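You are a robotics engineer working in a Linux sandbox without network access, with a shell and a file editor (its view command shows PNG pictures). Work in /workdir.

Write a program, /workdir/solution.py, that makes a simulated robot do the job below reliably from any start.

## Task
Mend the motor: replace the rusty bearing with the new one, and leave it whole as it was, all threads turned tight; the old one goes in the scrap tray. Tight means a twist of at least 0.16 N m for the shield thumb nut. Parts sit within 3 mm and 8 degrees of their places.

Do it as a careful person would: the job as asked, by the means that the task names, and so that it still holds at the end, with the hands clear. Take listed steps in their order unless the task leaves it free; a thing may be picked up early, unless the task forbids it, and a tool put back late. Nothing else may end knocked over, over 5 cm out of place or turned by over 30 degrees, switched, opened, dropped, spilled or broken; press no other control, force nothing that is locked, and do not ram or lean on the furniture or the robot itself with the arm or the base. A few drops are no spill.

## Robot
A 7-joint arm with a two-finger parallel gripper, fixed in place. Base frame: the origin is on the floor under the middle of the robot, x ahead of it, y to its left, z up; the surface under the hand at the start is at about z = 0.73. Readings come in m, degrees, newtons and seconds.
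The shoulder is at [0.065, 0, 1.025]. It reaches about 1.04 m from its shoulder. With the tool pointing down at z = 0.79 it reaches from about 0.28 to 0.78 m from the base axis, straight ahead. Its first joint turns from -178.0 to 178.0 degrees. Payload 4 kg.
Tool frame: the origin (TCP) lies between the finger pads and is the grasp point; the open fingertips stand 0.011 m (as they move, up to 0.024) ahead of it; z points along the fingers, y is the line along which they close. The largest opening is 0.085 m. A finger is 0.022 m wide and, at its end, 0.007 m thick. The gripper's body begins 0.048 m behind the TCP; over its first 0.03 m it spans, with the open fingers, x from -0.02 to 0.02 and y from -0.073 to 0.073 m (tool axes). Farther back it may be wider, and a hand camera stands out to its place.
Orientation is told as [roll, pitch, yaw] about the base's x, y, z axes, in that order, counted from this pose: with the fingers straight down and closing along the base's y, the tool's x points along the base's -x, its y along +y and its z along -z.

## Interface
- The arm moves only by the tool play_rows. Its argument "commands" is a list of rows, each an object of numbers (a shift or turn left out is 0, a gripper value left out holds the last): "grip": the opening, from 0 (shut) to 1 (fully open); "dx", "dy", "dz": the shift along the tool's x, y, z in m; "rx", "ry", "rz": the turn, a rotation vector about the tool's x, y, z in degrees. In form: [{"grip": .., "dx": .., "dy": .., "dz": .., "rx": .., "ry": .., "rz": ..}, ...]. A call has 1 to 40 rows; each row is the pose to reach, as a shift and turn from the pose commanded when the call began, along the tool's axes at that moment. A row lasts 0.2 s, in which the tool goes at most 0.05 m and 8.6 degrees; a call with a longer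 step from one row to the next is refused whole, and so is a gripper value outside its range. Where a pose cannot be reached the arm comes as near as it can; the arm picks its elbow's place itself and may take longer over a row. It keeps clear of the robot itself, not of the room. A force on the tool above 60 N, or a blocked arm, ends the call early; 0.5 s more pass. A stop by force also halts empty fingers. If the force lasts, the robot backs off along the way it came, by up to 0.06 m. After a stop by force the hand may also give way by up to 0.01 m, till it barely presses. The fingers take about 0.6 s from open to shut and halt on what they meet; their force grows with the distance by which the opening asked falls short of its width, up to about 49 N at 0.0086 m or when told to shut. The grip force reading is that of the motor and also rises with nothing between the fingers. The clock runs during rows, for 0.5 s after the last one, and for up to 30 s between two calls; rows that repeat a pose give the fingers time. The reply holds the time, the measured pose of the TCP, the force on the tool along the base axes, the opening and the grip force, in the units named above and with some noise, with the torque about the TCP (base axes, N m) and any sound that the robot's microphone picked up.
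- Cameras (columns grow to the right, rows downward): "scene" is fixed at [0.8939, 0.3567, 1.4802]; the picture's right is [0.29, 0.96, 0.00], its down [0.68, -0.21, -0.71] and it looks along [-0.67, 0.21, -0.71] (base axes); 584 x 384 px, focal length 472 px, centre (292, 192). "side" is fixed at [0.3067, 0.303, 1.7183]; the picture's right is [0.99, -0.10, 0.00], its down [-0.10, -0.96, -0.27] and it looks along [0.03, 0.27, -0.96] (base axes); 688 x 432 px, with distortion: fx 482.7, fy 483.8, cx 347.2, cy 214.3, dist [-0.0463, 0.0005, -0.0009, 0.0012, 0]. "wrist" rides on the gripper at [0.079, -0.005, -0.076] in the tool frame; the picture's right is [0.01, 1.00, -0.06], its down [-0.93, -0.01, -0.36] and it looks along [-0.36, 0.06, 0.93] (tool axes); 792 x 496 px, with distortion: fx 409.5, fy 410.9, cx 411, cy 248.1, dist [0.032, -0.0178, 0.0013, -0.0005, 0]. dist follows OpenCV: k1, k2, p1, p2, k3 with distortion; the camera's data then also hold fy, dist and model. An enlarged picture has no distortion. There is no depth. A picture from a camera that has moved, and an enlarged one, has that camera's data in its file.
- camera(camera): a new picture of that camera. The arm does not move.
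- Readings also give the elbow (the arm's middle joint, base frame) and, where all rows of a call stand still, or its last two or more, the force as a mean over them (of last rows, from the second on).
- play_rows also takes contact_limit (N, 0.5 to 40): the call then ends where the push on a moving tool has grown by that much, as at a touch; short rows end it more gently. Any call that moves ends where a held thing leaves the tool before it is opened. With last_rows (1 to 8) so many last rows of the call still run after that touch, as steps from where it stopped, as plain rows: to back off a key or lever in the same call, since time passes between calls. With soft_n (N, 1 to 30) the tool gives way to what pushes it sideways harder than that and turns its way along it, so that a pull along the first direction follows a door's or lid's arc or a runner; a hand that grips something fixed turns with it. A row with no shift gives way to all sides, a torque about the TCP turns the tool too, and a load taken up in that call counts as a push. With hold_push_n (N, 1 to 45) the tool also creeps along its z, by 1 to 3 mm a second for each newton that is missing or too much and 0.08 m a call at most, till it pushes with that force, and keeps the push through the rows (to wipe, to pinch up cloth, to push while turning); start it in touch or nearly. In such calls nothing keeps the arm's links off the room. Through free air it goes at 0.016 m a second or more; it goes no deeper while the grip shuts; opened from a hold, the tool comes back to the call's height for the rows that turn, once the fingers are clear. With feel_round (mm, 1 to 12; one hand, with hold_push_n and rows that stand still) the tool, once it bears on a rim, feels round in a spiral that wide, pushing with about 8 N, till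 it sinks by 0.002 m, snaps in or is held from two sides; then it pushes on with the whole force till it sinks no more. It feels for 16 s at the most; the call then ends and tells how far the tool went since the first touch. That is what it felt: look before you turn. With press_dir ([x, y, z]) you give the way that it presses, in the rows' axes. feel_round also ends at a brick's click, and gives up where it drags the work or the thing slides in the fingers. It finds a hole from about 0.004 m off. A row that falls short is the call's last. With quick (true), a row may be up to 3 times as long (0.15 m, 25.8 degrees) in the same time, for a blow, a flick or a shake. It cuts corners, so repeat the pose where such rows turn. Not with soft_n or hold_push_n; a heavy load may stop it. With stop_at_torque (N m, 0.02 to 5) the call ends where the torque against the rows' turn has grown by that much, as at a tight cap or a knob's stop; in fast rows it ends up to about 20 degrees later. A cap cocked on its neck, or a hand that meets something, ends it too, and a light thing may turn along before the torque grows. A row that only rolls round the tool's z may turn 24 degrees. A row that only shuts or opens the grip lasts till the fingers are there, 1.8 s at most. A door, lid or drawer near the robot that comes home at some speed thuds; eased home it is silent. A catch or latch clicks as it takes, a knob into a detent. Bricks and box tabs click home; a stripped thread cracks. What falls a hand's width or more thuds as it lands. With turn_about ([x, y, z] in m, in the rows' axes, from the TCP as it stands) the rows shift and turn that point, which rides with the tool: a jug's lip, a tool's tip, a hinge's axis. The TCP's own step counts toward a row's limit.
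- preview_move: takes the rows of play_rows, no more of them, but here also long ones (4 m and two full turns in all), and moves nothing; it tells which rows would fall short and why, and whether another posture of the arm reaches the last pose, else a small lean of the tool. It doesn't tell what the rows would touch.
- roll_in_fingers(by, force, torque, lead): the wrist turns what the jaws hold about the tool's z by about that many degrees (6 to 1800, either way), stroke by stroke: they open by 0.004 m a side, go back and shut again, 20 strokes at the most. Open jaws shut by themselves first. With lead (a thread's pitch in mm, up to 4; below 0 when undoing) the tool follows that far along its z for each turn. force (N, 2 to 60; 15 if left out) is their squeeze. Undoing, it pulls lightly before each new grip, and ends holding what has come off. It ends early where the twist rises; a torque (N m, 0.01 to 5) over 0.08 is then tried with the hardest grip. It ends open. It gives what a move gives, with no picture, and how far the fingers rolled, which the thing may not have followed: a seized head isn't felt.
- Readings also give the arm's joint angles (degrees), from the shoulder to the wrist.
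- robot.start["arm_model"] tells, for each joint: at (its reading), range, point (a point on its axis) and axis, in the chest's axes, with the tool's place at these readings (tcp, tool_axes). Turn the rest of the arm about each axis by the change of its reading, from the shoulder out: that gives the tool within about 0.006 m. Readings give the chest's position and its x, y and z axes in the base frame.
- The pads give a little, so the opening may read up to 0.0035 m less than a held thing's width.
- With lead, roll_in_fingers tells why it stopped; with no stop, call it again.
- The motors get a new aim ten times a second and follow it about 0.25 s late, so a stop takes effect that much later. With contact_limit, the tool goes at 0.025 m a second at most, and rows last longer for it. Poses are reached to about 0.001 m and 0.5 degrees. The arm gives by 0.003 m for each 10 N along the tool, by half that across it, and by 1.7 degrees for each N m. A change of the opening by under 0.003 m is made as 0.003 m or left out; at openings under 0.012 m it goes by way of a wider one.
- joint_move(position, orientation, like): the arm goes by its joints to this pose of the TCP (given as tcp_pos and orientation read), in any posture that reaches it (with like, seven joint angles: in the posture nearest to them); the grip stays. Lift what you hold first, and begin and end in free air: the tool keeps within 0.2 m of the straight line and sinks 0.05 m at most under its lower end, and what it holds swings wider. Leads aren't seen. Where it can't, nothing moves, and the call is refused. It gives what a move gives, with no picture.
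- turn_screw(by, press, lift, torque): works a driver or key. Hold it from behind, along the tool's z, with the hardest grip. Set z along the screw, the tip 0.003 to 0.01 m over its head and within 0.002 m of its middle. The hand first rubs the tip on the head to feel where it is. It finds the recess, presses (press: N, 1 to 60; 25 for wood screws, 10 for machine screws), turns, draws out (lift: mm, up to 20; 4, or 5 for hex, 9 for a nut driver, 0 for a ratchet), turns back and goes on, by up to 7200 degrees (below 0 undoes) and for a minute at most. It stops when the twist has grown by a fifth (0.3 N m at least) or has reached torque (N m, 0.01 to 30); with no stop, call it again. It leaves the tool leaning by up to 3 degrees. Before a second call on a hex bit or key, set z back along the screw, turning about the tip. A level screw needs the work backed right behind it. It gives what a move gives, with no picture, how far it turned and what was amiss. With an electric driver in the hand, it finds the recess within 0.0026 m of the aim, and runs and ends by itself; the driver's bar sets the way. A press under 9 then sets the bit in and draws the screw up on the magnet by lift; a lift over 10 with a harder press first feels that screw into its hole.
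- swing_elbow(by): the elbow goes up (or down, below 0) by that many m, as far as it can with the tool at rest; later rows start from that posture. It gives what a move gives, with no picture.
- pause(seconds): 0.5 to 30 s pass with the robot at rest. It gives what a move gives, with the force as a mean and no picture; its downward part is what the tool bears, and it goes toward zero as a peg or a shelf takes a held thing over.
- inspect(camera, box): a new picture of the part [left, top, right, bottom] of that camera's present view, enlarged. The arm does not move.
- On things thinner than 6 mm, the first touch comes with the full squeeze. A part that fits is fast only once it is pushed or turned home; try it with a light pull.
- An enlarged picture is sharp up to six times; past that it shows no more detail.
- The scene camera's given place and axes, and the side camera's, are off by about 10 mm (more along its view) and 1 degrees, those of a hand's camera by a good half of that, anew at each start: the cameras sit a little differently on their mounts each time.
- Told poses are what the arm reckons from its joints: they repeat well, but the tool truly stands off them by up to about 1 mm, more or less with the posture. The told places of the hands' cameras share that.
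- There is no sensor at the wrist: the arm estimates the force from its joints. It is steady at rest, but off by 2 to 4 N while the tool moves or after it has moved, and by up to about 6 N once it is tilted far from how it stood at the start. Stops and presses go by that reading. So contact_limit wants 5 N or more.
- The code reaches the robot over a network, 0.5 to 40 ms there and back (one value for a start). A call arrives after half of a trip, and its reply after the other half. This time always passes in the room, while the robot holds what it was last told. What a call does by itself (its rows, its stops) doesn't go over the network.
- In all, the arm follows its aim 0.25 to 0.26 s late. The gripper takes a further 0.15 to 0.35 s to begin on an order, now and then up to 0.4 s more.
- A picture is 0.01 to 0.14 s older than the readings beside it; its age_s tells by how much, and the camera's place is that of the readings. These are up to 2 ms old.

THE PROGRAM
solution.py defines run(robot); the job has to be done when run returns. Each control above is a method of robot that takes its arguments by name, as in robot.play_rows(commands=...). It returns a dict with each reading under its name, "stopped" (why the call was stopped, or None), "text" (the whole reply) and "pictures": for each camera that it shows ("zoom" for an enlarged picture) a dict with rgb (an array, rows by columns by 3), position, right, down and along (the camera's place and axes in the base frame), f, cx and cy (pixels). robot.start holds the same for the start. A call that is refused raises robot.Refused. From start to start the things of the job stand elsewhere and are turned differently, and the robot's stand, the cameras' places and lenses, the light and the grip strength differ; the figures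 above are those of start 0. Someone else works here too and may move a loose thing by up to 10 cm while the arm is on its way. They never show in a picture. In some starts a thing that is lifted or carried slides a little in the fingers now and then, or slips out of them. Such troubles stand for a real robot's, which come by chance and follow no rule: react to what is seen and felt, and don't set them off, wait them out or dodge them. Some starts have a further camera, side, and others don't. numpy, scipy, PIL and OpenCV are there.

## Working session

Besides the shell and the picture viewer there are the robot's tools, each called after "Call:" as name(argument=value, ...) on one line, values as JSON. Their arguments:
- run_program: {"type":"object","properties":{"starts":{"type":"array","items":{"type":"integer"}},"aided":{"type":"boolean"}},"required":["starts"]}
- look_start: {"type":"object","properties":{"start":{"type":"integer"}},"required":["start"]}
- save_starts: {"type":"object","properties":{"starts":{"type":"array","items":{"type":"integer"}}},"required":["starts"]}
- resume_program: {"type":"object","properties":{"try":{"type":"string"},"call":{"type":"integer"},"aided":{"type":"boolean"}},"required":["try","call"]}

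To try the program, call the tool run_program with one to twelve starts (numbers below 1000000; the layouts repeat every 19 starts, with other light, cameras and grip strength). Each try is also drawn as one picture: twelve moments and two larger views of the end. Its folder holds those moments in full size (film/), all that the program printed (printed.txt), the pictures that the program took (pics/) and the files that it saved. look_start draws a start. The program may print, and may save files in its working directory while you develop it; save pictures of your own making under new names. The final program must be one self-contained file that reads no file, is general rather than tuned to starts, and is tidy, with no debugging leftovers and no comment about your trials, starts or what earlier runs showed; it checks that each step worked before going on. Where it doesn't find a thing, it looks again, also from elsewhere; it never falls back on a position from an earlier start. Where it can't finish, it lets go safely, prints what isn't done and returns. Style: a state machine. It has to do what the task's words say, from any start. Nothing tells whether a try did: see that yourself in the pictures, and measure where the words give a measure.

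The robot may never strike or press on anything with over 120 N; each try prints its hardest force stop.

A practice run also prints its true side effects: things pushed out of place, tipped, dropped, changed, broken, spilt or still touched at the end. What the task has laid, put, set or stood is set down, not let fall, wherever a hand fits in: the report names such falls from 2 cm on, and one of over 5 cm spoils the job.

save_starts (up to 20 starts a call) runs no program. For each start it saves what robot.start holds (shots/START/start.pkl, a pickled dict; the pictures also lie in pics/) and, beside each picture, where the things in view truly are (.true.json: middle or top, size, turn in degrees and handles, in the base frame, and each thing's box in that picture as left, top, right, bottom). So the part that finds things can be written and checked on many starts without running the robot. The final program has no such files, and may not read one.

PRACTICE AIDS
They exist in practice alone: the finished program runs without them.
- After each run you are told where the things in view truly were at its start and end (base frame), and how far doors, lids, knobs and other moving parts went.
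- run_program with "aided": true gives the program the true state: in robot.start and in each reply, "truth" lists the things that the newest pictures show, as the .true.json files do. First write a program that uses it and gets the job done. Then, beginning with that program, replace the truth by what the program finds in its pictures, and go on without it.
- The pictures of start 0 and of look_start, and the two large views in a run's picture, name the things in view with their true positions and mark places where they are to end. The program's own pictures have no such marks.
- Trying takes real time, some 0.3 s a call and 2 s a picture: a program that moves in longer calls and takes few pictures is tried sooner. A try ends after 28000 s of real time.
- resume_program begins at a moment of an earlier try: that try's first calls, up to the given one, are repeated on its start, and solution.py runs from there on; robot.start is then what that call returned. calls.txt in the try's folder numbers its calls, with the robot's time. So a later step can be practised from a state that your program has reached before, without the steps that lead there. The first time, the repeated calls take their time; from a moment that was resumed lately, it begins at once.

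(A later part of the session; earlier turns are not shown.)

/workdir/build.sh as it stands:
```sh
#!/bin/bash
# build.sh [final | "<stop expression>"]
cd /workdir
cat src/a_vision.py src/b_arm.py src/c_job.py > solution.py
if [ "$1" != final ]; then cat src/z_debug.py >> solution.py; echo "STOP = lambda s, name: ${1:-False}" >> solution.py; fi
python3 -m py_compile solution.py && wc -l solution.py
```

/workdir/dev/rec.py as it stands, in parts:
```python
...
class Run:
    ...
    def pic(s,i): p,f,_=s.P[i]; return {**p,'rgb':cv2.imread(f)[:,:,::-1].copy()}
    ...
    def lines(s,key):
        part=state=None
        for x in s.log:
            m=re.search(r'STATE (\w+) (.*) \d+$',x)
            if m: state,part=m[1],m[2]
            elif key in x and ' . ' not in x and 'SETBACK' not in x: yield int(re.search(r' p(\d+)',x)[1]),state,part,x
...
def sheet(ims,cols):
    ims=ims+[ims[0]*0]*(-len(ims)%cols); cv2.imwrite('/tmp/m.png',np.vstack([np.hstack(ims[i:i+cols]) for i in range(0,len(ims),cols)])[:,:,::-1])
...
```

Call:
run_program(starts=[702044,52078,2008,702059,702053,2012,2033,2028,2005,2015,702055,52079])

```text
start 702044: the program ran to its end; ended at 43 s after 40 calls; force stops 0; side effects: none; picture: runs/062_start702044/film.png
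truly, at the start (base frame, m): new bearing middle [0.553, 0.295, 0.748], turned -15.0 degrees; motor end shield middle [0.428, 0.431, 0.813], turned -15.0 degrees; motor fan middle [0.43, 0.437, 0.841], turned -15.0 degrees; shaft cap middle [0.428, 0.431, 0.872], turned -15.0 degrees; motor scrap top [0.671, 0.265, 0.747], turned -15.0 degrees
truly, at the end (base frame, m): new bearing middle [0.553, 0.295, 0.748], turned -15.0 degrees; motor end shield middle [0.428, 0.431, 0.813], turned -15.0 degrees; motor fan middle [0.43, 0.437, 0.841], turned -15.0 degrees; shield thumb nut middle [0.367, 0.447, 0.816], turned -15.0 degrees; shield thumb nut middle [0.49, 0.414, 0.817], turned 35.0 degrees; shaft cap middle [0.428, 0.431, 0.872], turned -15.0 degrees; motor scrap top [0.671, 0.265, 0.747], turned -15.0 degrees; fan motor middle [0.428, 0.431, 0.809], turned -15.0 degrees; motor job board middle [0.426, 0.421, 0.737], turned -15.0 degrees; scrap tray middle [0.671, 0.265, 0.754], turned -15.0 degrees; motor leaflet middle [0.606, 0.722, 0.864], turned -22.0 degrees
stopped by hook
sim 43.3 real 45 calls 40 pics 15

start 52078: the program ran to its end; ended at 49 s after 40 calls; force stops 0; side effects: none; picture: runs/062_start52078/film.png
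truly, at the start (base frame, m): new bearing middle [0.286, -0.502, 0.739], turned -97.0 degrees; motor end shield middle [0.398, -0.359, 0.796], turned -97.0 degrees; motor fan middle [0.404, -0.36, 0.82], turned -97.0 degrees; shield thumb nut middle [0.405, -0.304, 0.8], turned -76.0 degrees; shield thumb nut middle [0.392, -0.414, 0.798], turned -97.0 degrees; shaft cap middle [0.398, -0.359, 0.848], turned -97.0 degrees; motor scrap top [0.272, -0.622, 0.738], turned -97.0 degrees; blue shirt middle [0.637, 0.098, 0.771], its own corners (two of the hem, then the upper outer ends) [[0.634, 0.004, 0.73], [0.619, 0.111, 0.729], [0.755, 0.003, 0.739], [0.569, 0.036, 0.728]], the middle of its top edge [0.682, 0.204, 0.732], 12% lying open; washing basket middle [0.66, 0.104, 0.765], turned -7.0 degrees; fan motor middle [0.398, -0.359, 0.792], turned -97.0 degrees
truly, at the end (base frame, m): new bearing middle [0.286, -0.502, 0.739], turned -97.0 degrees; motor end shield middle [0.398, -0.359, 0.796], turned -97.0 degrees; motor fan middle [0.405, -0.36, 0.82], turned -97.0 degrees; shield thumb nut middle [0.405, -0.304, 0.8], turned -76.0 degrees; shield thumb nut middle [0.392, -0.414, 0.798], turned -97.0 degrees; shaft cap middle [0.398, -0.359, 0.848], turned -97.0 degrees; motor scrap top [0.272, -0.622, 0.738], turned -97.0 degrees; fan motor middle [0.398, -0.359, 0.792], turned -97.0 degrees; motor job board middle [0.389, -0.358, 0.729], turned -97.0 degrees; motor leaflet middle [0.696, -0.443, 0.856], turned -102.0 degrees; scrap tray middle [0.272, -0.622, 0.744], turned -97.0 degrees
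stopped by hook
sim 48.7 real 45 calls 40 pics 15

start 2008: the program ran to its end; ended at 43 s after 34 calls; force stops 0; side effects: none; picture: runs/062_start2008/film.png
truly, at the start (base frame, m): new bearing middle [0.553, 0.295, 0.748], turned -15.0 degrees; motor end shield middle [0.428, 0.431, 0.813], turned -15.0 degrees; motor fan middle [0.43, 0.437, 0.841], turned -15.0 degrees; shield thumb nut middle [0.49, 0.414, 0.817], turned 35.0 degrees; shaft cap middle [0.428, 0.431, 0.872], turned -15.0 degrees; motor scrap top [0.671, 0.265, 0.747], turned -15.0 degrees
truly, at the end (base frame, m): new bearing middle [0.553, 0.295, 0.748], turned -15.0 degrees; motor end shield middle [0.428, 0.431, 0.813], turned -15.0 degrees; motor fan middle [0.43, 0.437, 0.841], turned -15.0 degrees; shield thumb nut middle [0.367, 0.447, 0.816], turned -15.0 degrees; shield thumb nut middle [0.49, 0.414, 0.817], turned 35.0 degrees; shaft cap middle [0.428, 0.431, 0.872], turned -15.0 degrees; motor scrap top [0.671, 0.265, 0.747], turned -15.0 degrees; fan motor middle [0.428, 0.431, 0.809], turned -15.0 degrees; motor job board middle [0.426, 0.421, 0.737], turned -15.0 degrees; scrap tray middle [0.671, 0.265, 0.754], turned -15.0 degrees; motor leaflet middle [0.606, 0.722, 0.864], turned -22.0 degrees
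stopped by hook
sim 42.6 real 39 calls 34 pics 11

start 702059: the program ran to its end; ended at 39 s after 37 calls; force stops 0; side effects: none; picture: runs/062_start702059/film.png
truly, at the start (base frame, m): new bearing middle [0.376, 0.551, 0.742], turned 4.0 degrees; motor end shield middle [0.213, 0.633, 0.807], turned 4.0 degrees; motor fan middle [0.212, 0.64, 0.835], turned 4.0 degrees; shield thumb nut middle [0.277, 0.638, 0.81], turned 4.0 degrees; shaft cap middle [0.213, 0.633, 0.867], turned 4.0 degrees; motor scrap top [0.509, 0.567, 0.74], turned 102.0 degrees
truly, at the end (base frame, m): new bearing middle [0.376, 0.551, 0.742], turned 4.0 degrees; motor end shield middle [0.213, 0.633, 0.807], turned 4.0 degrees; motor fan middle [0.212, 0.64, 0.835], turned 4.0 degrees; shield thumb nut middle [0.149, 0.628, 0.81], turned 4.0 degrees; shield thumb nut middle [0.277, 0.638, 0.81], turned 4.0 degrees; shaft cap middle [0.213, 0.633, 0.867], turned 4.0 degrees; motor scrap top [0.509, 0.567, 0.74], turned 102.0 degrees; fan motor middle [0.213, 0.633, 0.803], turned 4.0 degrees; motor job board middle [0.213, 0.623, 0.731], turned 4.0 degrees; motor leaflet middle [0.242, 0.973, 0.857], turned 5.0 degrees; scrap tray middle [0.509, 0.567, 0.747], turned 102.0 degrees
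stopped by hook
sim 38.8 real 42 calls 37 pics 15

start 702053: the program ran to its end; ended at 38 s after 40 calls; force stops 0; side effects: none; picture: runs/062_start702053/film.png
truly, at the start (base frame, m): new bearing middle [0.532, 0.345, 0.755], turned -3.0 degrees; motor end shield middle [0.378, 0.449, 0.818], turned -3.0 degrees; motor fan middle [0.378, 0.456, 0.845], turned -3.0 degrees; shield thumb nut middle [0.316, 0.452, 0.822], turned 143.0 degrees; shaft cap middle [0.378, 0.449, 0.876], turned -3.0 degrees; motor scrap top [0.657, 0.346, 0.754], turned -177.0 degrees
truly, at the end (base frame, m): new bearing middle [0.532, 0.345, 0.755], turned -3.0 degrees; motor end shield middle [0.378, 0.449, 0.818], turned -3.0 degrees; motor fan middle [0.378, 0.456, 0.845], turned -3.0 degrees; shield thumb nut middle [0.316, 0.452, 0.822], turned 143.0 degrees; shaft cap middle [0.378, 0.449, 0.876], turned -3.0 degrees; motor scrap top [0.657, 0.346, 0.754], turned -177.0 degrees; fan motor middle [0.378, 0.449, 0.814], turned -3.0 degrees; motor job board middle [0.377, 0.439, 0.744], turned -3.0 degrees; motor leaflet middle [0.364, 0.716, 0.871], turned -1.0 degrees; scrap tray middle [0.657, 0.346, 0.761], turned -177.0 degrees
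stopped by hook
sim 37.9 real 38 calls 40 pics 15

start 2012: the program ran to its end; ended at 41 s after 40 calls; force stops 0; side effects: none; picture: runs/062_start2012/film.png
truly, at the start (base frame, m): new bearing middle [0.492, 0.391, 0.749], turned 4.0 degrees; motor end shield middle [0.332, 0.478, 0.812], turned 4.0 degrees; motor fan middle [0.331, 0.485, 0.839], turned 4.0 degrees; shield thumb nut middle [0.27, 0.474, 0.815], turned 4.0 degrees; shaft cap middle [0.332, 0.478, 0.869], turned 4.0 degrees; motor scrap top [0.611, 0.4, 0.748], turned 4.0 degrees
truly, at the end (base frame, m): new bearing middle [0.492, 0.391, 0.749], turned 4.0 degrees; motor end shield middle [0.332, 0.478, 0.812], turned 4.0 degrees; motor fan middle [0.331, 0.485, 0.839], turned 4.0 degrees; shield thumb nut middle [0.27, 0.474, 0.815], turned 4.0 degrees; shaft cap middle [0.332, 0.478, 0.869], turned 4.0 degrees; motor scrap top [0.611, 0.4, 0.748], turned 4.0 degrees; fan motor middle [0.332, 0.478, 0.808], turned 4.0 degrees; motor job board middle [0.332, 0.469, 0.738], turned 4.0 degrees; scrap tray middle [0.611, 0.4, 0.756], turned 4.0 degrees; motor leaflet middle [0.428, 0.823, 0.865], turned 4.0 degrees
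stopped by hook
sim 40.9 real 43 calls 40 pics 13

start 2033: the program ran to its end; ended at 40 s after 40 calls; force stops 0; side effects: none; picture: runs/062_start2033/film.png
truly, at the start (base frame, m): new bearing middle [0.418, 0.512, 0.747], turned 9.0 degrees; motor end shield middle [0.254, 0.585, 0.806], turned 9.0 degrees; motor fan middle [0.253, 0.592, 0.831], turned 9.0 degrees; shield thumb nut middle [0.197, 0.576, 0.81], turned 120.0 degrees; shield thumb nut middle [0.311, 0.595, 0.809], turned -115.0 degrees; shaft cap middle [0.254, 0.585, 0.859], turned 9.0 degrees; motor scrap top [0.533, 0.531, 0.746], turned 9.0 degrees; fan motor middle [0.254, 0.585, 0.802], turned 9.0 degrees; motor job board middle [0.256, 0.576, 0.736], turned 9.0 degrees; blue shirt middle [-0.251, 0.689, 0.778], its own corners (two of the hem, then the upper outer ends) [[-0.159, 0.712, 0.738], [-0.258, 0.668, 0.736], [-0.192, 0.829, 0.746], [-0.173, 0.641, 0.735]], the middle of its top edge [-0.365, 0.703, 0.739], 12% lying open
truly, at the end (base frame, m): new bearing middle [0.418, 0.512, 0.747], turned 9.0 degrees; motor end shield middle [0.254, 0.585, 0.806], turned 9.0 degrees; motor fan middle [0.253, 0.592, 0.831], turned 9.0 degrees; shield thumb nut middle [0.197, 0.576, 0.81], turned 120.0 degrees; shield thumb nut middle [0.311, 0.595, 0.809], turned -115.0 degrees; shaft cap middle [0.254, 0.585, 0.859], turned 9.0 degrees; motor scrap top [0.533, 0.531, 0.746], turned 9.0 degrees; fan motor middle [0.254, 0.585, 0.802], turned 9.0 degrees; motor job board middle [0.256, 0.576, 0.736], turned 9.0 degrees; scrap tray middle [0.533, 0.531, 0.753], turned 9.0 degrees; motor leaflet middle [0.227, 0.923, 0.863], turned -2.0 degrees
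stopped by hook
sim 39.7 real 44 calls 40 pics 15

start 2028: the program ran to its end; ended at 46 s after 40 calls; force stops 0; side effects: none; picture: runs/062_start2028/film.png
truly, at the start (base frame, m): new bearing middle [0.323, 0.554, 0.736], turned 10.0 degrees; motor end shield middle [0.151, 0.619, 0.793], turned 10.0 degrees; motor fan middle [0.149, 0.625, 0.817], turned 10.0 degrees; shield thumb nut middle [0.206, 0.629, 0.797], turned 10.0 degrees; shaft cap middle [0.151, 0.619, 0.845], turned 10.0 degrees; motor scrap top [0.442, 0.564, 0.736], turned -169.0 degrees; fan motor middle [0.151, 0.619, 0.789], turned 10.0 degrees; motor job board middle [0.152, 0.61, 0.726], turned 10.0 degrees; blue shirt middle [-0.355, 0.718, 0.769], its own corners (two of the hem, then the upper outer ends) [[-0.264, 0.742, 0.728], [-0.363, 0.698, 0.726], [-0.298, 0.859, 0.737], [-0.277, 0.671, 0.726]], the middle of its top edge [-0.469, 0.732, 0.73], 12% lying open
truly, at the end (base frame, m): new bearing middle [0.323, 0.554, 0.736], turned 10.0 degrees; motor end shield middle [0.151, 0.619, 0.793], turned 10.0 degrees; motor fan middle [0.149, 0.625, 0.817], turned 10.0 degrees; shield thumb nut middle [0.095, 0.61, 0.798], turned 15.0 degrees; shield thumb nut middle [0.206, 0.629, 0.797], turned 10.0 degrees; shaft cap middle [0.151, 0.619, 0.845], turned 10.0 degrees; motor scrap top [0.442, 0.564, 0.736], turned -169.0 degrees; fan motor middle [0.151, 0.619, 0.789], turned 10.0 degrees; motor job board middle [0.152, 0.61, 0.726], turned 10.0 degrees; motor leaflet middle [0.013, 0.869, 0.853], turned 12.0 degrees; scrap tray middle [0.442, 0.564, 0.743], turned -169.0 degrees
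stopped by hook
sim 46.0 real 46 calls 40 pics 15

start 2005: the program ran to its end; ended at 42 s after 39 calls; force stops 0; side effects: none; picture: runs/062_start2005/film.png
truly, at the start (base frame, m): new bearing middle [0.191, -0.61, 0.753], turned -105.0 degrees; motor end shield middle [0.321, -0.492, 0.812], turned -105.0 degrees; motor fan middle [0.327, -0.493, 0.837], turned -105.0 degrees; shield thumb nut middle [0.307, -0.547, 0.816], turned -153.0 degrees; shaft cap middle [0.321, -0.492, 0.866], turned -105.0 degrees; motor scrap top [0.162, -0.722, 0.752], turned -105.0 degrees
truly, at the end (base frame, m): new bearing middle [0.191, -0.61, 0.753], turned -105.0 degrees; motor end shield middle [0.321, -0.492, 0.812], turned -105.0 degrees; motor fan middle [0.327, -0.493, 0.837], turned -105.0 degrees; shield thumb nut middle [0.336, -0.436, 0.815], turned -105.0 degrees; shield thumb nut middle [0.307, -0.547, 0.816], turned -153.0 degrees; shaft cap middle [0.321, -0.492, 0.866], turned -105.0 degrees; motor scrap top [0.162, -0.722, 0.752], turned -105.0 degrees; fan motor middle [0.321, -0.492, 0.808], turned -105.0 degrees; motor job board middle [0.312, -0.489, 0.743], turned -105.0 degrees; motor leaflet middle [0.62, -0.541, 0.87], turned -113.0 degrees; scrap tray middle [0.162, -0.722, 0.759], turned -105.0 degrees
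stopped by hook
sim 42.1 real 44 calls 39 pics 15

start 2015: the program ran to its end; ended at 39 s after 40 calls; force stops 0; side effects: none; picture: runs/062_start2015/film.png
truly, at the start (base frame, m): new bearing middle [0.235, 0.486, 0.745], turned 57.0 degrees; motor end shield middle [0.083, 0.636, 0.819], turned 15.0 degrees; motor fan middle [0.082, 0.643, 0.846], turned 15.0 degrees; shield thumb nut middle [0.024, 0.621, 0.824], turned -38.0 degrees; shield thumb nut middle [0.143, 0.652, 0.822], turned 15.0 degrees; shaft cap middle [0.083, 0.636, 0.876], turned 15.0 degrees; motor scrap top [0.368, 0.616, 0.755], turned 15.0 degrees; fan motor middle [0.083, 0.636, 0.815], turned 15.0 degrees
truly, at the end (base frame, m): new bearing middle [0.235, 0.486, 0.745], turned 57.0 degrees; motor end shield middle [0.083, 0.636, 0.819], turned 15.0 degrees; motor fan middle [0.082, 0.643, 0.846], turned 15.0 degrees; shield thumb nut middle [0.024, 0.621, 0.824], turned -38.0 degrees; shield thumb nut middle [0.143, 0.652, 0.822], turned 15.0 degrees; shaft cap middle [0.083, 0.636, 0.876], turned 15.0 degrees; motor scrap top [0.368, 0.616, 0.755], turned 15.0 degrees; fan motor middle [0.083, 0.636, 0.815], turned 15.0 degrees; motor job board middle [0.086, 0.627, 0.746], turned 15.0 degrees; motor leaflet middle [0.111, 0.932, 0.873], turned 21.0 degrees; scrap tray middle [0.368, 0.616, 0.762], turned 15.0 degrees
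stopped by hook
sim 38.7 real 43 calls 40 pics 15

start 702055: the program ran to its end; ended at 36 s after 37 calls; force stops 0; side effects: none; picture: runs/062_start702055/film.png
truly, at the start (base frame, m): new bearing middle [0.352, 0.492, 0.749], turned 12.0 degrees; motor end shield middle [0.178, 0.554, 0.809], turned 12.0 degrees; motor fan middle [0.176, 0.56, 0.835], turned 12.0 degrees; shield thumb nut middle [0.12, 0.541, 0.812], turned 12.0 degrees; shield thumb nut middle [0.235, 0.566, 0.814], turned 176.0 degrees; shaft cap middle [0.178, 0.554, 0.864], turned 12.0 degrees; motor scrap top [0.486, 0.514, 0.748], turned 4.0 degrees; fan motor middle [0.178, 0.554, 0.806], turned 12.0 degrees; blue shirt middle [-0.332, 0.632, 0.781], its own corners (two of the hem, then the upper outer ends) [[-0.242, 0.66, 0.741], [-0.338, 0.612, 0.739], [-0.28, 0.775, 0.749], [-0.252, 0.588, 0.738]], the middle of its top edge [-0.447, 0.641, 0.742], 12% lying open; motor job board middle [0.18, 0.544, 0.739], turned 12.0 degrees
truly, at the end (base frame, m): new bearing middle [0.352, 0.492, 0.749], turned 12.0 degrees; motor end shield middle [0.178, 0.554, 0.809], turned 12.0 degrees; motor fan middle [0.176, 0.56, 0.835], turned 12.0 degrees; shield thumb nut middle [0.12, 0.541, 0.812], turned 12.0 degrees; shield thumb nut middle [0.235, 0.566, 0.814], turned 176.0 degrees; shaft cap middle [0.178, 0.554, 0.864], turned 12.0 degrees; motor scrap top [0.486, 0.514, 0.748], turned 4.0 degrees; fan motor middle [0.178, 0.554, 0.806], turned 12.0 degrees; motor job board middle [0.18, 0.544, 0.739], turned 12.0 degrees; scrap tray middle [0.486, 0.514, 0.755], turned 4.0 degrees; motor leaflet middle [0.21, 0.912, 0.866], turned 5.0 degrees
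stopped by hook
sim 35.9 real 39 calls 37 pics 15

start 52079: the program ran to its end; ended at 40 s after 38 calls; force stops 0; side effects: none; picture: runs/062_start52079/film.png
truly, at the start (base frame, m): new bearing middle [0.418, 0.512, 0.747], turned 9.0 degrees; motor end shield middle [0.254, 0.585, 0.806], turned 9.0 degrees; motor fan middle [0.253, 0.592, 0.831], turned 9.0 degrees; shield thumb nut middle [0.311, 0.595, 0.809], turned -115.0 degrees; shaft cap middle [0.254, 0.585, 0.859], turned 9.0 degrees; motor scrap top [0.533, 0.531, 0.746], turned 9.0 degrees
truly, at the end (base frame, m): new bearing middle [0.418, 0.512, 0.747], turned 9.0 degrees; motor end shield middle [0.254, 0.585, 0.806], turned 9.0 degrees; motor fan middle [0.253, 0.592, 0.831], turned 9.0 degrees; shield thumb nut middle [0.197, 0.576, 0.81], turned 120.0 degrees; shield thumb nut middle [0.311, 0.595, 0.809], turned -115.0 degrees; shaft cap middle [0.254, 0.585, 0.859], turned 9.0 degrees; motor scrap top [0.533, 0.531, 0.746], turned 9.0 degrees; fan motor middle [0.254, 0.585, 0.802], turned 9.0 degrees; motor job board middle [0.256, 0.576, 0.736], turned 9.0 degrees; scrap tray middle [0.533, 0.531, 0.753], turned 9.0 degrees; motor leaflet middle [0.227, 0.923, 0.863], turned -2.0 degrees
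stopped by hook
sim 40.0 real 44 calls 38 pics 15
```

```bash
cd /workdir && cp -r src dev/src_run062 && ./build.sh
```

```text
1718 solution.py
```

Call:
run_program(starts=[329,344,350,351,352,353,354,355,356,357,358,359])

```text
start 329: the program ran to its end; ended at 1330 s after 723 calls; force stops 0; side effects: none; picture: runs/063_start329/film.png
truly, at the start (base frame, m): new bearing middle [0.525, 0.51, 0.748], turned 4.0 degrees; motor end shield middle [0.361, 0.596, 0.81], turned 4.0 degrees; motor fan middle [0.36, 0.603, 0.837], turned 4.0 degrees; shield thumb nut middle [0.3, 0.591, 0.813], turned 4.0 degrees; shield thumb nut middle [0.422, 0.601, 0.814], turned -16.0 degrees; shaft cap middle [0.361, 0.596, 0.867], turned 4.0 degrees; motor scrap top [0.657, 0.526, 0.748], turned -69.0 degrees
truly, at the end (base frame, m): new bearing middle [0.361, 0.597, 0.809], turned 18.0 degrees; motor end shield middle [0.361, 0.597, 0.81], turned 4.0 degrees; motor fan middle [0.361, 0.603, 0.837], turned 4.0 degrees; shield thumb nut middle [0.3, 0.592, 0.813], turned 145.0 degrees; shield thumb nut middle [0.422, 0.601, 0.813], turned -112.0 degrees; shaft cap middle [0.361, 0.597, 0.867], turned -105.0 degrees; rusty bearing middle [0.658, 0.525, 0.753], turned 25.0 degrees; motor scrap top [0.657, 0.526, 0.748], turned -69.0 degrees; fan motor middle [0.361, 0.597, 0.806], turned 4.0 degrees; motor job board middle [0.362, 0.587, 0.737], turned 4.0 degrees; motor leaflet middle [0.268, 0.883, 0.864], turned 12.0 degrees; scrap tray middle [0.657, 0.526, 0.755], turned -69.0 degrees
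The motor is mended.
sim 1329.5 real 2265 calls 723 pics 139

start 344: the program ran to its end; ended at 855 s after 430 calls; force stops 0; side effects: none; picture: runs/063_start344/film.png
truly, at the start (base frame, m): new bearing middle [0.584, 0.349, 0.745], turned -8.0 degrees; motor end shield middle [0.451, 0.468, 0.807], turned -8.0 degrees; motor fan middle [0.452, 0.475, 0.833], turned -8.0 degrees; shield thumb nut middle [0.511, 0.46, 0.81], turned -8.0 degrees; shaft cap middle [0.451, 0.468, 0.863], turned -8.0 degrees; motor scrap top [0.699, 0.332, 0.744], turned -8.0 degrees
truly, at the end (base frame, m): new bearing middle [0.584, 0.349, 0.745], turned -8.0 degrees; motor end shield middle [0.284, 0.544, 0.75], turned 125.0 degrees; motor fan middle [0.264, 0.395, 0.762], turned -8.0 degrees; shield thumb nut middle [0.529, 0.34, 0.748], turned -100.0 degrees; shield thumb nut middle [0.626, 0.424, 0.748], turned -174.0 degrees; shaft cap middle [0.583, 0.421, 0.747], turned 24.0 degrees; rusty bearing middle [0.45, 0.468, 0.806], turned -8.0 degrees; motor scrap top [0.7, 0.332, 0.744], turned -8.0 degrees; fan motor middle [0.45, 0.468, 0.803], turned -8.0 degrees; motor job board middle [0.45, 0.459, 0.734], turned -8.0 degrees; scrap tray middle [0.7, 0.332, 0.751], turned -8.0 degrees; motor leaflet middle [0.425, 0.763, 0.861], turned -13.0 degrees
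PARK, shield: stopped in row 5: the held thing left the tool; the commanded pose is now the measured one
FETCH, shield: it is not in the fingers
FETCH, shield: it is not to be seen
FETCH, shield: it is not in the fingers
FETCH, shield: it is not to be seen
FETCH, shield: it is not in the fingers
FETCH, shield: it is not to be seen
Not done: the new bearing is not in place; the shield is not in place; the first nut is not in place; the second nut is not in place; the fan is not in place; the cap is not in place; the rusty bearing is not in the tray
sim 855.1 real 1665 calls 430 pics 101

start 350: the program ran to its end; ended at 1362 s after 846 calls; force stops 0; side effects: none; picture: runs/063_start350/film.png
truly, at the start (base frame, m): new bearing middle [0.431, 0.47, 0.748], turned 13.0 degrees; motor end shield middle [0.264, 0.528, 0.806], turned 13.0 degrees; motor fan middle [0.263, 0.534, 0.831], turned 13.0 degrees; shaft cap middle [0.264, 0.528, 0.86], turned 13.0 degrees; motor scrap top [0.545, 0.497, 0.747], turned 13.0 degrees; fan motor middle [0.264, 0.528, 0.802], turned 13.0 degrees; scrap tray middle [0.545, 0.497, 0.754], turned 13.0 degrees; motor job board middle [0.267, 0.519, 0.738], turned 13.0 degrees
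truly, at the end (base frame, m): new bearing middle [0.264, 0.528, 0.805], turned 14.0 degrees; motor end shield middle [0.264, 0.527, 0.806], turned 13.0 degrees; motor fan middle [0.263, 0.534, 0.831], turned 14.0 degrees; shield thumb nut middle [0.209, 0.515, 0.809], turned -139.0 degrees; shaft cap middle [0.264, 0.527, 0.86], turned 128.0 degrees; rusty bearing middle [0.546, 0.498, 0.752], turned 103.0 degrees; motor scrap top [0.545, 0.497, 0.747], turned 13.0 degrees; fan motor middle [0.264, 0.527, 0.802], turned 13.0 degrees; motor job board middle [0.267, 0.519, 0.738], turned 13.0 degrees; motor leaflet middle [0.136, 0.803, 0.865], turned 6.0 degrees; scrap tray middle [0.545, 0.497, 0.754], turned 13.0 degrees
The motor is mended.
sim 1361.8 real 2411 calls 846 pics 167

start 351: the program ran to its end; ended at 1259 s after 713 calls; force stops 0; side effects: none; picture: runs/063_start351/film.png
truly, at the start (base frame, m): new bearing middle [0.376, 0.551, 0.742], turned 4.0 degrees; motor end shield middle [0.213, 0.633, 0.807], turned 4.0 degrees; motor fan middle [0.212, 0.64, 0.835], turned 4.0 degrees; shield thumb nut middle [0.277, 0.638, 0.81], turned 4.0 degrees; shaft cap middle [0.213, 0.633, 0.867], turned 4.0 degrees; motor scrap top [0.509, 0.567, 0.74], turned 102.0 degrees
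truly, at the end (base frame, m): new bearing middle [0.212, 0.635, 0.806], turned 4.0 degrees; motor end shield middle [0.212, 0.635, 0.807], turned 4.0 degrees; motor fan middle [0.212, 0.642, 0.835], turned 4.0 degrees; shield thumb nut middle [0.148, 0.63, 0.81], turned 149.0 degrees; shield thumb nut middle [0.276, 0.639, 0.81], turned 171.0 degrees; shaft cap middle [0.212, 0.635, 0.867], turned -107.0 degrees; rusty bearing middle [0.511, 0.568, 0.746], turned 11.0 degrees; motor scrap top [0.509, 0.568, 0.74], turned 102.0 degrees; fan motor middle [0.212, 0.635, 0.803], turned 4.0 degrees; motor job board middle [0.213, 0.624, 0.731], turned 4.0 degrees; motor leaflet middle [0.242, 0.973, 0.857], turned 5.0 degrees; scrap tray middle [0.509, 0.568, 0.747], turned 102.0 degrees
The motor is mended.
sim 1259.0 real 2111 calls 713 pics 133

start 352: the program ran to its end; ended at 1369 s after 843 calls; force stops 0; side effects: none; picture: runs/063_start352/film.png
truly, at the start (base frame, m): new bearing middle [0.191, -0.61, 0.753], turned -105.0 degrees; motor end shield middle [0.321, -0.492, 0.812], turned -105.0 degrees; motor fan middle [0.327, -0.493, 0.837], turned -105.0 degrees; shield thumb nut middle [0.307, -0.547, 0.816], turned -153.0 degrees; shaft cap middle [0.321, -0.492, 0.866], turned -105.0 degrees; motor scrap top [0.162, -0.722, 0.752], turned -105.0 degrees
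truly, at the end (base frame, m): new bearing middle [0.321, -0.493, 0.811], turned -107.0 degrees; motor end shield middle [0.321, -0.493, 0.812], turned -106.0 degrees; motor fan middle [0.327, -0.495, 0.837], turned -107.0 degrees; shield thumb nut middle [0.337, -0.437, 0.815], turned -102.0 degrees; shield thumb nut middle [0.304, -0.548, 0.815], turned -123.0 degrees; shaft cap middle [0.321, -0.492, 0.866], turned -60.0 degrees; rusty bearing middle [0.161, -0.723, 0.757], turned -15.0 degrees; motor scrap top [0.162, -0.722, 0.752], turned -105.0 degrees; fan motor middle [0.321, -0.492, 0.808], turned -106.0 degrees; motor job board middle [0.312, -0.49, 0.743], turned -105.0 degrees; motor leaflet middle [0.62, -0.541, 0.87], turned -113.0 degrees; scrap tray middle [0.162, -0.722, 0.759], turned -105.0 degrees
The motor is mended.
sim 1368.8 real 2408 calls 843 pics 171

start 353: the program ran to its end; ended at 1277 s after 778 calls; force stops 0; side effects: none; picture: runs/063_start353/film.png
truly, at the start (base frame, m): new bearing middle [0.486, 0.473, 0.753], turned 10.0 degrees; motor end shield middle [0.323, 0.543, 0.814], turned 10.0 degrees; motor fan middle [0.321, 0.549, 0.84], turned 10.0 degrees; shield thumb nut middle [0.381, 0.553, 0.817], turned -142.0 degrees; shaft cap middle [0.323, 0.543, 0.869], turned 10.0 degrees; motor scrap top [0.6, 0.494, 0.752], turned 10.0 degrees
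truly, at the end (base frame, m): new bearing middle [0.323, 0.544, 0.813], turned -3.0 degrees; motor end shield middle [0.323, 0.544, 0.814], turned 10.0 degrees; motor fan middle [0.321, 0.55, 0.84], turned 11.0 degrees; shield thumb nut middle [0.264, 0.533, 0.817], turned -7.0 degrees; shield thumb nut middle [0.381, 0.554, 0.817], turned -30.0 degrees; shaft cap middle [0.322, 0.544, 0.869], turned 46.0 degrees; rusty bearing middle [0.601, 0.495, 0.757], turned 111.0 degrees; motor scrap top [0.6, 0.494, 0.752], turned 10.0 degrees; fan motor middle [0.322, 0.544, 0.81], turned 11.0 degrees; motor job board middle [0.324, 0.534, 0.743], turned 10.0 degrees; motor leaflet middle [0.2, 0.817, 0.87], turned 12.0 degrees; scrap tray middle [0.6, 0.494, 0.76], turned 10.0 degrees
The motor is mended.
sim 1277.4 real 2240 calls 778 pics 144

start 354: the program ran to its end; ended at 1168 s after 707 calls; force stops 0; side effects: none; picture: runs/063_start354/film.png
truly, at the start (base frame, m): new bearing middle [0.428, 0.496, 0.751], turned 7.0 degrees; motor end shield middle [0.258, 0.576, 0.813], turned 7.0 degrees; motor fan middle [0.257, 0.582, 0.839], turned 7.0 degrees; shield thumb nut middle [0.198, 0.569, 0.817], turned -174.0 degrees; shield thumb nut middle [0.319, 0.583, 0.817], turned 59.0 degrees; shaft cap middle [0.258, 0.576, 0.87], turned 7.0 degrees; motor scrap top [0.562, 0.509, 0.75], turned -161.0 degrees; fan motor middle [0.258, 0.576, 0.809], turned 7.0 degrees; motor job board middle [0.259, 0.566, 0.74], turned 7.0 degrees
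truly, at the end (base frame, m): new bearing middle [0.259, 0.573, 0.812], turned 7.0 degrees; motor end shield middle [0.258, 0.573, 0.813], turned 7.0 degrees; motor fan middle [0.258, 0.58, 0.839], turned 7.0 degrees; shield thumb nut middle [0.198, 0.566, 0.816], turned 177.0 degrees; shield thumb nut middle [0.319, 0.58, 0.816], turned 70.0 degrees; shaft cap middle [0.258, 0.573, 0.87], turned 33.0 degrees; rusty bearing middle [0.564, 0.508, 0.755], turned 109.0 degrees; motor scrap top [0.562, 0.509, 0.75], turned -161.0 degrees; fan motor middle [0.258, 0.573, 0.809], turned 7.0 degrees; motor job board middle [0.259, 0.566, 0.74], turned 7.0 degrees; motor leaflet middle [0.295, 0.913, 0.867], turned 5.0 degrees; scrap tray middle [0.562, 0.509, 0.756], turned -161.0 degrees
The motor is mended.
sim 1168.0 real 2014 calls 707 pics 135

start 355: the program ran to its end; ended at 1277 s after 734 calls; force stops 0; side effects: none; picture: runs/063_start355/film.png
truly, at the start (base frame, m): new bearing middle [0.553, 0.296, 0.748], turned -15.0 degrees; motor end shield middle [0.428, 0.431, 0.813], turned -15.0 degrees; motor fan middle [0.43, 0.437, 0.841], turned -15.0 degrees; shield thumb nut middle [0.366, 0.447, 0.816], turned -15.0 degrees; shaft cap middle [0.428, 0.431, 0.872], turned -15.0 degrees; motor scrap top [0.67, 0.265, 0.747], turned -15.0 degrees
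truly, at the end (base frame, m): new bearing middle [0.429, 0.43, 0.812], turned -14.0 degrees; motor end shield middle [0.429, 0.43, 0.813], turned -14.0 degrees; motor fan middle [0.431, 0.437, 0.841], turned -14.0 degrees; shield thumb nut middle [0.367, 0.446, 0.816], turned 127.0 degrees; shaft cap middle [0.428, 0.43, 0.872], turned 91.0 degrees; rusty bearing middle [0.672, 0.264, 0.752], turned 75.0 degrees; motor scrap top [0.67, 0.265, 0.747], turned -15.0 degrees; fan motor middle [0.428, 0.43, 0.809], turned -14.0 degrees; motor job board middle [0.426, 0.421, 0.737], turned -15.0 degrees; motor leaflet middle [0.605, 0.722, 0.864], turned -22.0 degrees; scrap tray middle [0.67, 0.265, 0.754], turned -15.0 degrees
The motor is mended.
sim 1276.6 real 2112 calls 734 pics 137

start 356: the program ran to its end; ended at 1391 s after 854 calls; force stops 0; side effects: none; picture: runs/063_start356/film.png
truly, at the start (base frame, m): new bearing middle [0.323, 0.554, 0.736], turned 10.0 degrees; motor end shield middle [0.151, 0.619, 0.793], turned 10.0 degrees; motor fan middle [0.149, 0.625, 0.817], turned 10.0 degrees; shield thumb nut middle [0.206, 0.629, 0.797], turned 10.0 degrees; shaft cap middle [0.151, 0.619, 0.845], turned 10.0 degrees; motor scrap top [0.442, 0.564, 0.736], turned -169.0 degrees; blue shirt middle [-0.355, 0.718, 0.769], its own corners (two of the hem, then the upper outer ends) [[-0.264, 0.742, 0.728], [-0.363, 0.698, 0.726], [-0.298, 0.859, 0.737], [-0.277, 0.671, 0.726]], the middle of its top edge [-0.469, 0.732, 0.73], 12% lying open
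truly, at the end (base frame, m): new bearing middle [0.151, 0.62, 0.792], turned 74.0 degrees; motor end shield middle [0.152, 0.62, 0.793], turned 10.0 degrees; motor fan middle [0.151, 0.626, 0.817], turned 8.0 degrees; shield thumb nut middle [0.096, 0.61, 0.796], turned -121.0 degrees; shield thumb nut middle [0.206, 0.629, 0.796], turned -102.0 degrees; shaft cap middle [0.151, 0.619, 0.845], turned 0.0 degrees; rusty bearing middle [0.445, 0.565, 0.741], turned 109.0 degrees; motor scrap top [0.442, 0.565, 0.736], turned -169.0 degrees; fan motor middle [0.151, 0.619, 0.789], turned 10.0 degrees; motor job board middle [0.152, 0.61, 0.726], turned 10.0 degrees; motor leaflet middle [0.013, 0.869, 0.853], turned 12.0 degrees; scrap tray middle [0.442, 0.565, 0.743], turned -169.0 degrees
FETCH, new bearing: it is not in the fingers
FETCH, fan: stopped in row 6: the arm was blocked (arm near the robot's body); the commanded pose is now the measured one
The motor is mended.
sim 1391.0 real 2416 calls 854 pics 170

start 357: the program ran to its end; ended at 1239 s after 741 calls; force stops 0; side effects: none; picture: runs/063_start357/film.png
truly, at the start (base frame, m): new bearing middle [0.52, 0.39, 0.754], turned 3.0 degrees; motor end shield middle [0.363, 0.476, 0.813], turned 3.0 degrees; motor fan middle [0.362, 0.482, 0.838], turned 3.0 degrees; shield thumb nut middle [0.421, 0.479, 0.816], turned 92.0 degrees; shaft cap middle [0.363, 0.476, 0.867], turned 3.0 degrees; motor scrap top [0.638, 0.397, 0.753], turned 3.0 degrees; fan motor middle [0.363, 0.476, 0.809], turned 3.0 degrees; motor job board middle [0.363, 0.467, 0.743], turned 3.0 degrees; scrap tray middle [0.638, 0.397, 0.76], turned 3.0 degrees
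truly, at the end (base frame, m): new bearing middle [0.363, 0.476, 0.812], turned 3.0 degrees; motor end shield middle [0.362, 0.476, 0.813], turned 3.0 degrees; motor fan middle [0.362, 0.482, 0.838], turned 3.0 degrees; shield thumb nut middle [0.305, 0.473, 0.816], turned -149.0 degrees; shield thumb nut middle [0.421, 0.479, 0.816], turned 170.0 degrees; shaft cap middle [0.363, 0.476, 0.867], turned 48.0 degrees; rusty bearing middle [0.64, 0.397, 0.758], turned 93.0 degrees; motor scrap top [0.638, 0.397, 0.753], turned 3.0 degrees; fan motor middle [0.363, 0.476, 0.809], turned 3.0 degrees; motor job board middle [0.363, 0.466, 0.743], turned 3.0 degrees; motor leaflet middle [0.387, 0.762, 0.87], turned 2.0 degrees; scrap tray middle [0.638, 0.397, 0.76], turned 3.0 degrees
The motor is mended.
sim 1239.2 real 2088 calls 741 pics 137

start 358: the program ran to its end; ended at 1317 s after 780 calls; force stops 0; side effects: none; picture: runs/063_start358/film.png
truly, at the start (base frame, m): new bearing middle [0.461, 0.351, 0.75], turned -4.0 degrees; motor end shield middle [0.312, 0.455, 0.812], turned -4.0 degrees; motor fan middle [0.312, 0.461, 0.838], turned -4.0 degrees; shield thumb nut middle [0.373, 0.45, 0.815], turned -4.0 degrees; shaft cap middle [0.312, 0.455, 0.869], turned -4.0 degrees; motor scrap top [0.583, 0.342, 0.748], turned 176.0 degrees; fan motor middle [0.312, 0.455, 0.808], turned -4.0 degrees; motor job board middle [0.311, 0.445, 0.739], turned -4.0 degrees; scrap tray middle [0.583, 0.342, 0.755], turned 176.0 degrees
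truly, at the end (base frame, m): new bearing middle [0.313, 0.455, 0.811], turned -4.0 degrees; motor end shield middle [0.313, 0.455, 0.812], turned -4.0 degrees; motor fan middle [0.313, 0.462, 0.838], turned -4.0 degrees; shield thumb nut middle [0.252, 0.459, 0.815], turned 4.0 degrees; shield thumb nut middle [0.373, 0.451, 0.815], turned 175.0 degrees; shaft cap middle [0.313, 0.455, 0.869], turned 100.0 degrees; rusty bearing middle [0.586, 0.342, 0.753], turned 86.0 degrees; motor scrap top [0.584, 0.342, 0.748], turned 176.0 degrees; fan motor middle [0.313, 0.455, 0.808], turned -4.0 degrees; motor job board middle [0.312, 0.445, 0.739], turned -4.0 degrees; motor leaflet middle [0.315, 0.747, 0.865], turned -3.0 degrees; scrap tray middle [0.584, 0.342, 0.755], turned 176.0 degrees
FETCH, second nut: it is not in the fingers
The motor is mended.
sim 1317.2 real 2211 calls 780 pics 147

start 359: the program ran to its end; ended at 1297 s after 781 calls; force stops 0; side effects: none; picture: runs/063_start359/film.png
truly, at the start (base frame, m): new bearing middle [0.492, 0.391, 0.749], turned 4.0 degrees; motor end shield middle [0.332, 0.478, 0.812], turned 4.0 degrees; motor fan middle [0.331, 0.485, 0.839], turned 4.0 degrees; shaft cap middle [0.332, 0.478, 0.869], turned 4.0 degrees; motor scrap top [0.611, 0.4, 0.748], turned 4.0 degrees; scrap tray middle [0.611, 0.4, 0.756], turned 4.0 degrees
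truly, at the end (base frame, m): new bearing middle [0.332, 0.477, 0.811], turned -1.0 degrees; motor end shield middle [0.332, 0.477, 0.812], turned 3.0 degrees; motor fan middle [0.332, 0.484, 0.839], turned 3.0 degrees; shield thumb nut middle [0.27, 0.473, 0.815], turned -14.0 degrees; shaft cap middle [0.332, 0.477, 0.869], turned 118.0 degrees; rusty bearing middle [0.612, 0.399, 0.753], turned 102.0 degrees; motor scrap top [0.611, 0.4, 0.748], turned 4.0 degrees; fan motor middle [0.332, 0.477, 0.808], turned 3.0 degrees; motor job board middle [0.332, 0.469, 0.738], turned 4.0 degrees; scrap tray middle [0.611, 0.4, 0.756], turned 4.0 degrees; motor leaflet middle [0.428, 0.823, 0.865], turned 4.0 degrees
FETCH, shield: stopped in row 5: the held thing left the tool; the commanded pose is now the measured one
The motor is mended.
sim 1297.3 real 2120 calls 781 pics 152
```

```bash
cd /workdir && grep -n "STATE park shield" -A22 runs/063_start344/log.txt | cut -c1-170 | head -34; grep -n "locate\|examine\|SETBACK" runs/063_start344/log.txt | tail -12 | cut -c1-150;  python3 - <<'E'
import sys; sys.path.insert(0,'dev')
from rec import *
r=Run('063_start344')
p=[x for x in r.lines(' locate ') if x[2]=='shield'][0][0]
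ims=[cv2.resize(r.pic(i)['rgb'],(594,372)) for i in range(p-3,p+1)]
sheet(ims,2)
E
```

```text
231: 238  460.6 p50  STATE park shield 779
232- 239  462.0 p50      . play_ 7 336.9,527.4,928.0 o 0.1,0.1,171.5 F -0.8,1.1,-0.4 w 5.5 2.7 j3 -18 stopped in row 5: the held thing left the too  
233- 239  462.0 p50  SETBACK park stopped in row 5: the held thing left the tool; the commanded pose is now the measured one
234- 239  462.0 p50  STATE recover shield 781
235- 240  462.7 p50      . play_ 1 337.0,527.4,928.1 o 0.1,0.0,171.5 F -1.5,0.5,-0.2 w 0.0 38.6 j3 -18   
236- 241  463.8 p50      . play_ 1 337.0,527.4,927.9 o 0.1,0.0,171.5 F -1.5,0.5,-0.3 w 56.0 0.0 j3 -18   
237- 241  463.8 p50  STATE choose shield 783
238- 241  463.8 p50  STATE fetch shield 783
239- 242  464.5 p50      . play_ 1 337.0,527.4,928.0 o 0.1,0.0,171.5 F -1.6,0.4,-0.3 w 56.0 0.0 j3 -18   
240- 243  465.2 p50      . play_ 1 336.8,527.5,960.8 o 0.1,0.0,171.5 F -2.2,0.3,-0.8 w 56.0 0.0 j3 -18   
241- 244  466.0 p50      . joint 0 337.2,527.7,961.4 o 0.1,0.0,171.5 F -2.7,-0.6,-1.1 w 56.0 0.1 j3 -18   
242- 245  467.0 p50      . pause 0 337.2,527.6,961.3 o 0.1,0.0,171.5 F -2.8,-0.6,-1.2 w 56.0 0.0 j3 -18   
243- 247  469.0 p51      . play_ 6 284.9,545.2,922.2 o 0.0,-0.1,124.9 F -2.0,-0.7,-0.5 w 56.0 0.1 j3 -7   
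244- 248  473.1 p51      . play_ 3 285.1,544.8,832.5 o 0.1,-0.2,125.1 F -1.5,1.2,2.1 w 56.0 0.2 j3 -6   
245- 249  474.1 p51      . pause 0 285.1,545.1,832.9 o 0.0,-0.2,125.1 F -1.4,1.4,2.3 w 56.0 0.0 j3 -6   
246- 251  474.1 p53    locate (284.0,545.2,756.2|-55.3|1.0126|-0.2,-0.3) []
247- 252  475.0 p53      . play_ 1 283.9,545.3,832.7 o 0.0,-0.2,124.6 F -0.2,0.9,1.1 w 56.0 0.2 j3 -6   
248- 253  477.5 p53      . play_ 10 283.9,544.9,786.1 o 0.0,-0.2,124.6 F -0.4,-0.9,0.8 w 56.0 0.0 j3 -5   
249- 254  479.0 p53      . play_ 1 283.9,544.9,786.2 o 0.0,-0.2,124.6 F -0.4,-0.8,0.9 w 0.0 33.9 j3 -5   
250- 254  479.0 p53  SETBACK fetch it is not in the fingers
251- 254  479.0 p53  STATE recover shield 796
252- 255  479.7 p53      . play_ 1 283.9,544.9,786.1 o 0.0,-0.2,124.6 F -0.4,-0.9,0.9 w 0.0 33.7 j3 -5   
253- 256  481.0 p53      . play_ 1 283.9,544.9,786.2 o 0.0,-0.2,124.6 F -0.5,-0.8,0.8 w 55.1 0.1 j3 -5   
304: 314  604.8 p70    locate (284.0,545.3,755.9|-55.3|1.0126|-0.2,-0.4) []
308: 317  610.0 p70  SETBACK fetch it is not in the fingers
321: 329  623.8 p73    examine rejected (284.5,545.7,757.2|-55.4|1.0126|-0.8,0.1) []
341: 357  697.4 p82    examine rejected (68.9,728.9,745.1|-105.5|1.0126|-9.1,-52.6) []
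348: 365  713.7 p84    locate (284.0,545.3,755.9|-55.3|1.0126|-0.2,-0.4) []
349: 365  713.7 p84  SETBACK fetch it is not to be seen
361: 376  732.2 p87    locate (284.4,546.0,756.0|-55.5|1.0126|-0.1,-0.4) []
365: 379  737.4 p87  SETBACK fetch it is not in the fingers
380: 394  761.1 p91    examine rejected (285.0,545.4,757.2|-55.2|1.0126|-0.8,0.3) []
398: 419  828.9 p99    examine rejected (66.2,722.4,742.1|-96.1|1.0126|-9.5,-52.7) []
406: 428  846.8 p101   locate (284.4,546.0,756.0|-55.5|1.0126|-0.1,-0.4) []
407: 428  846.8 p101 SETBACK fetch it is not to be seen
```

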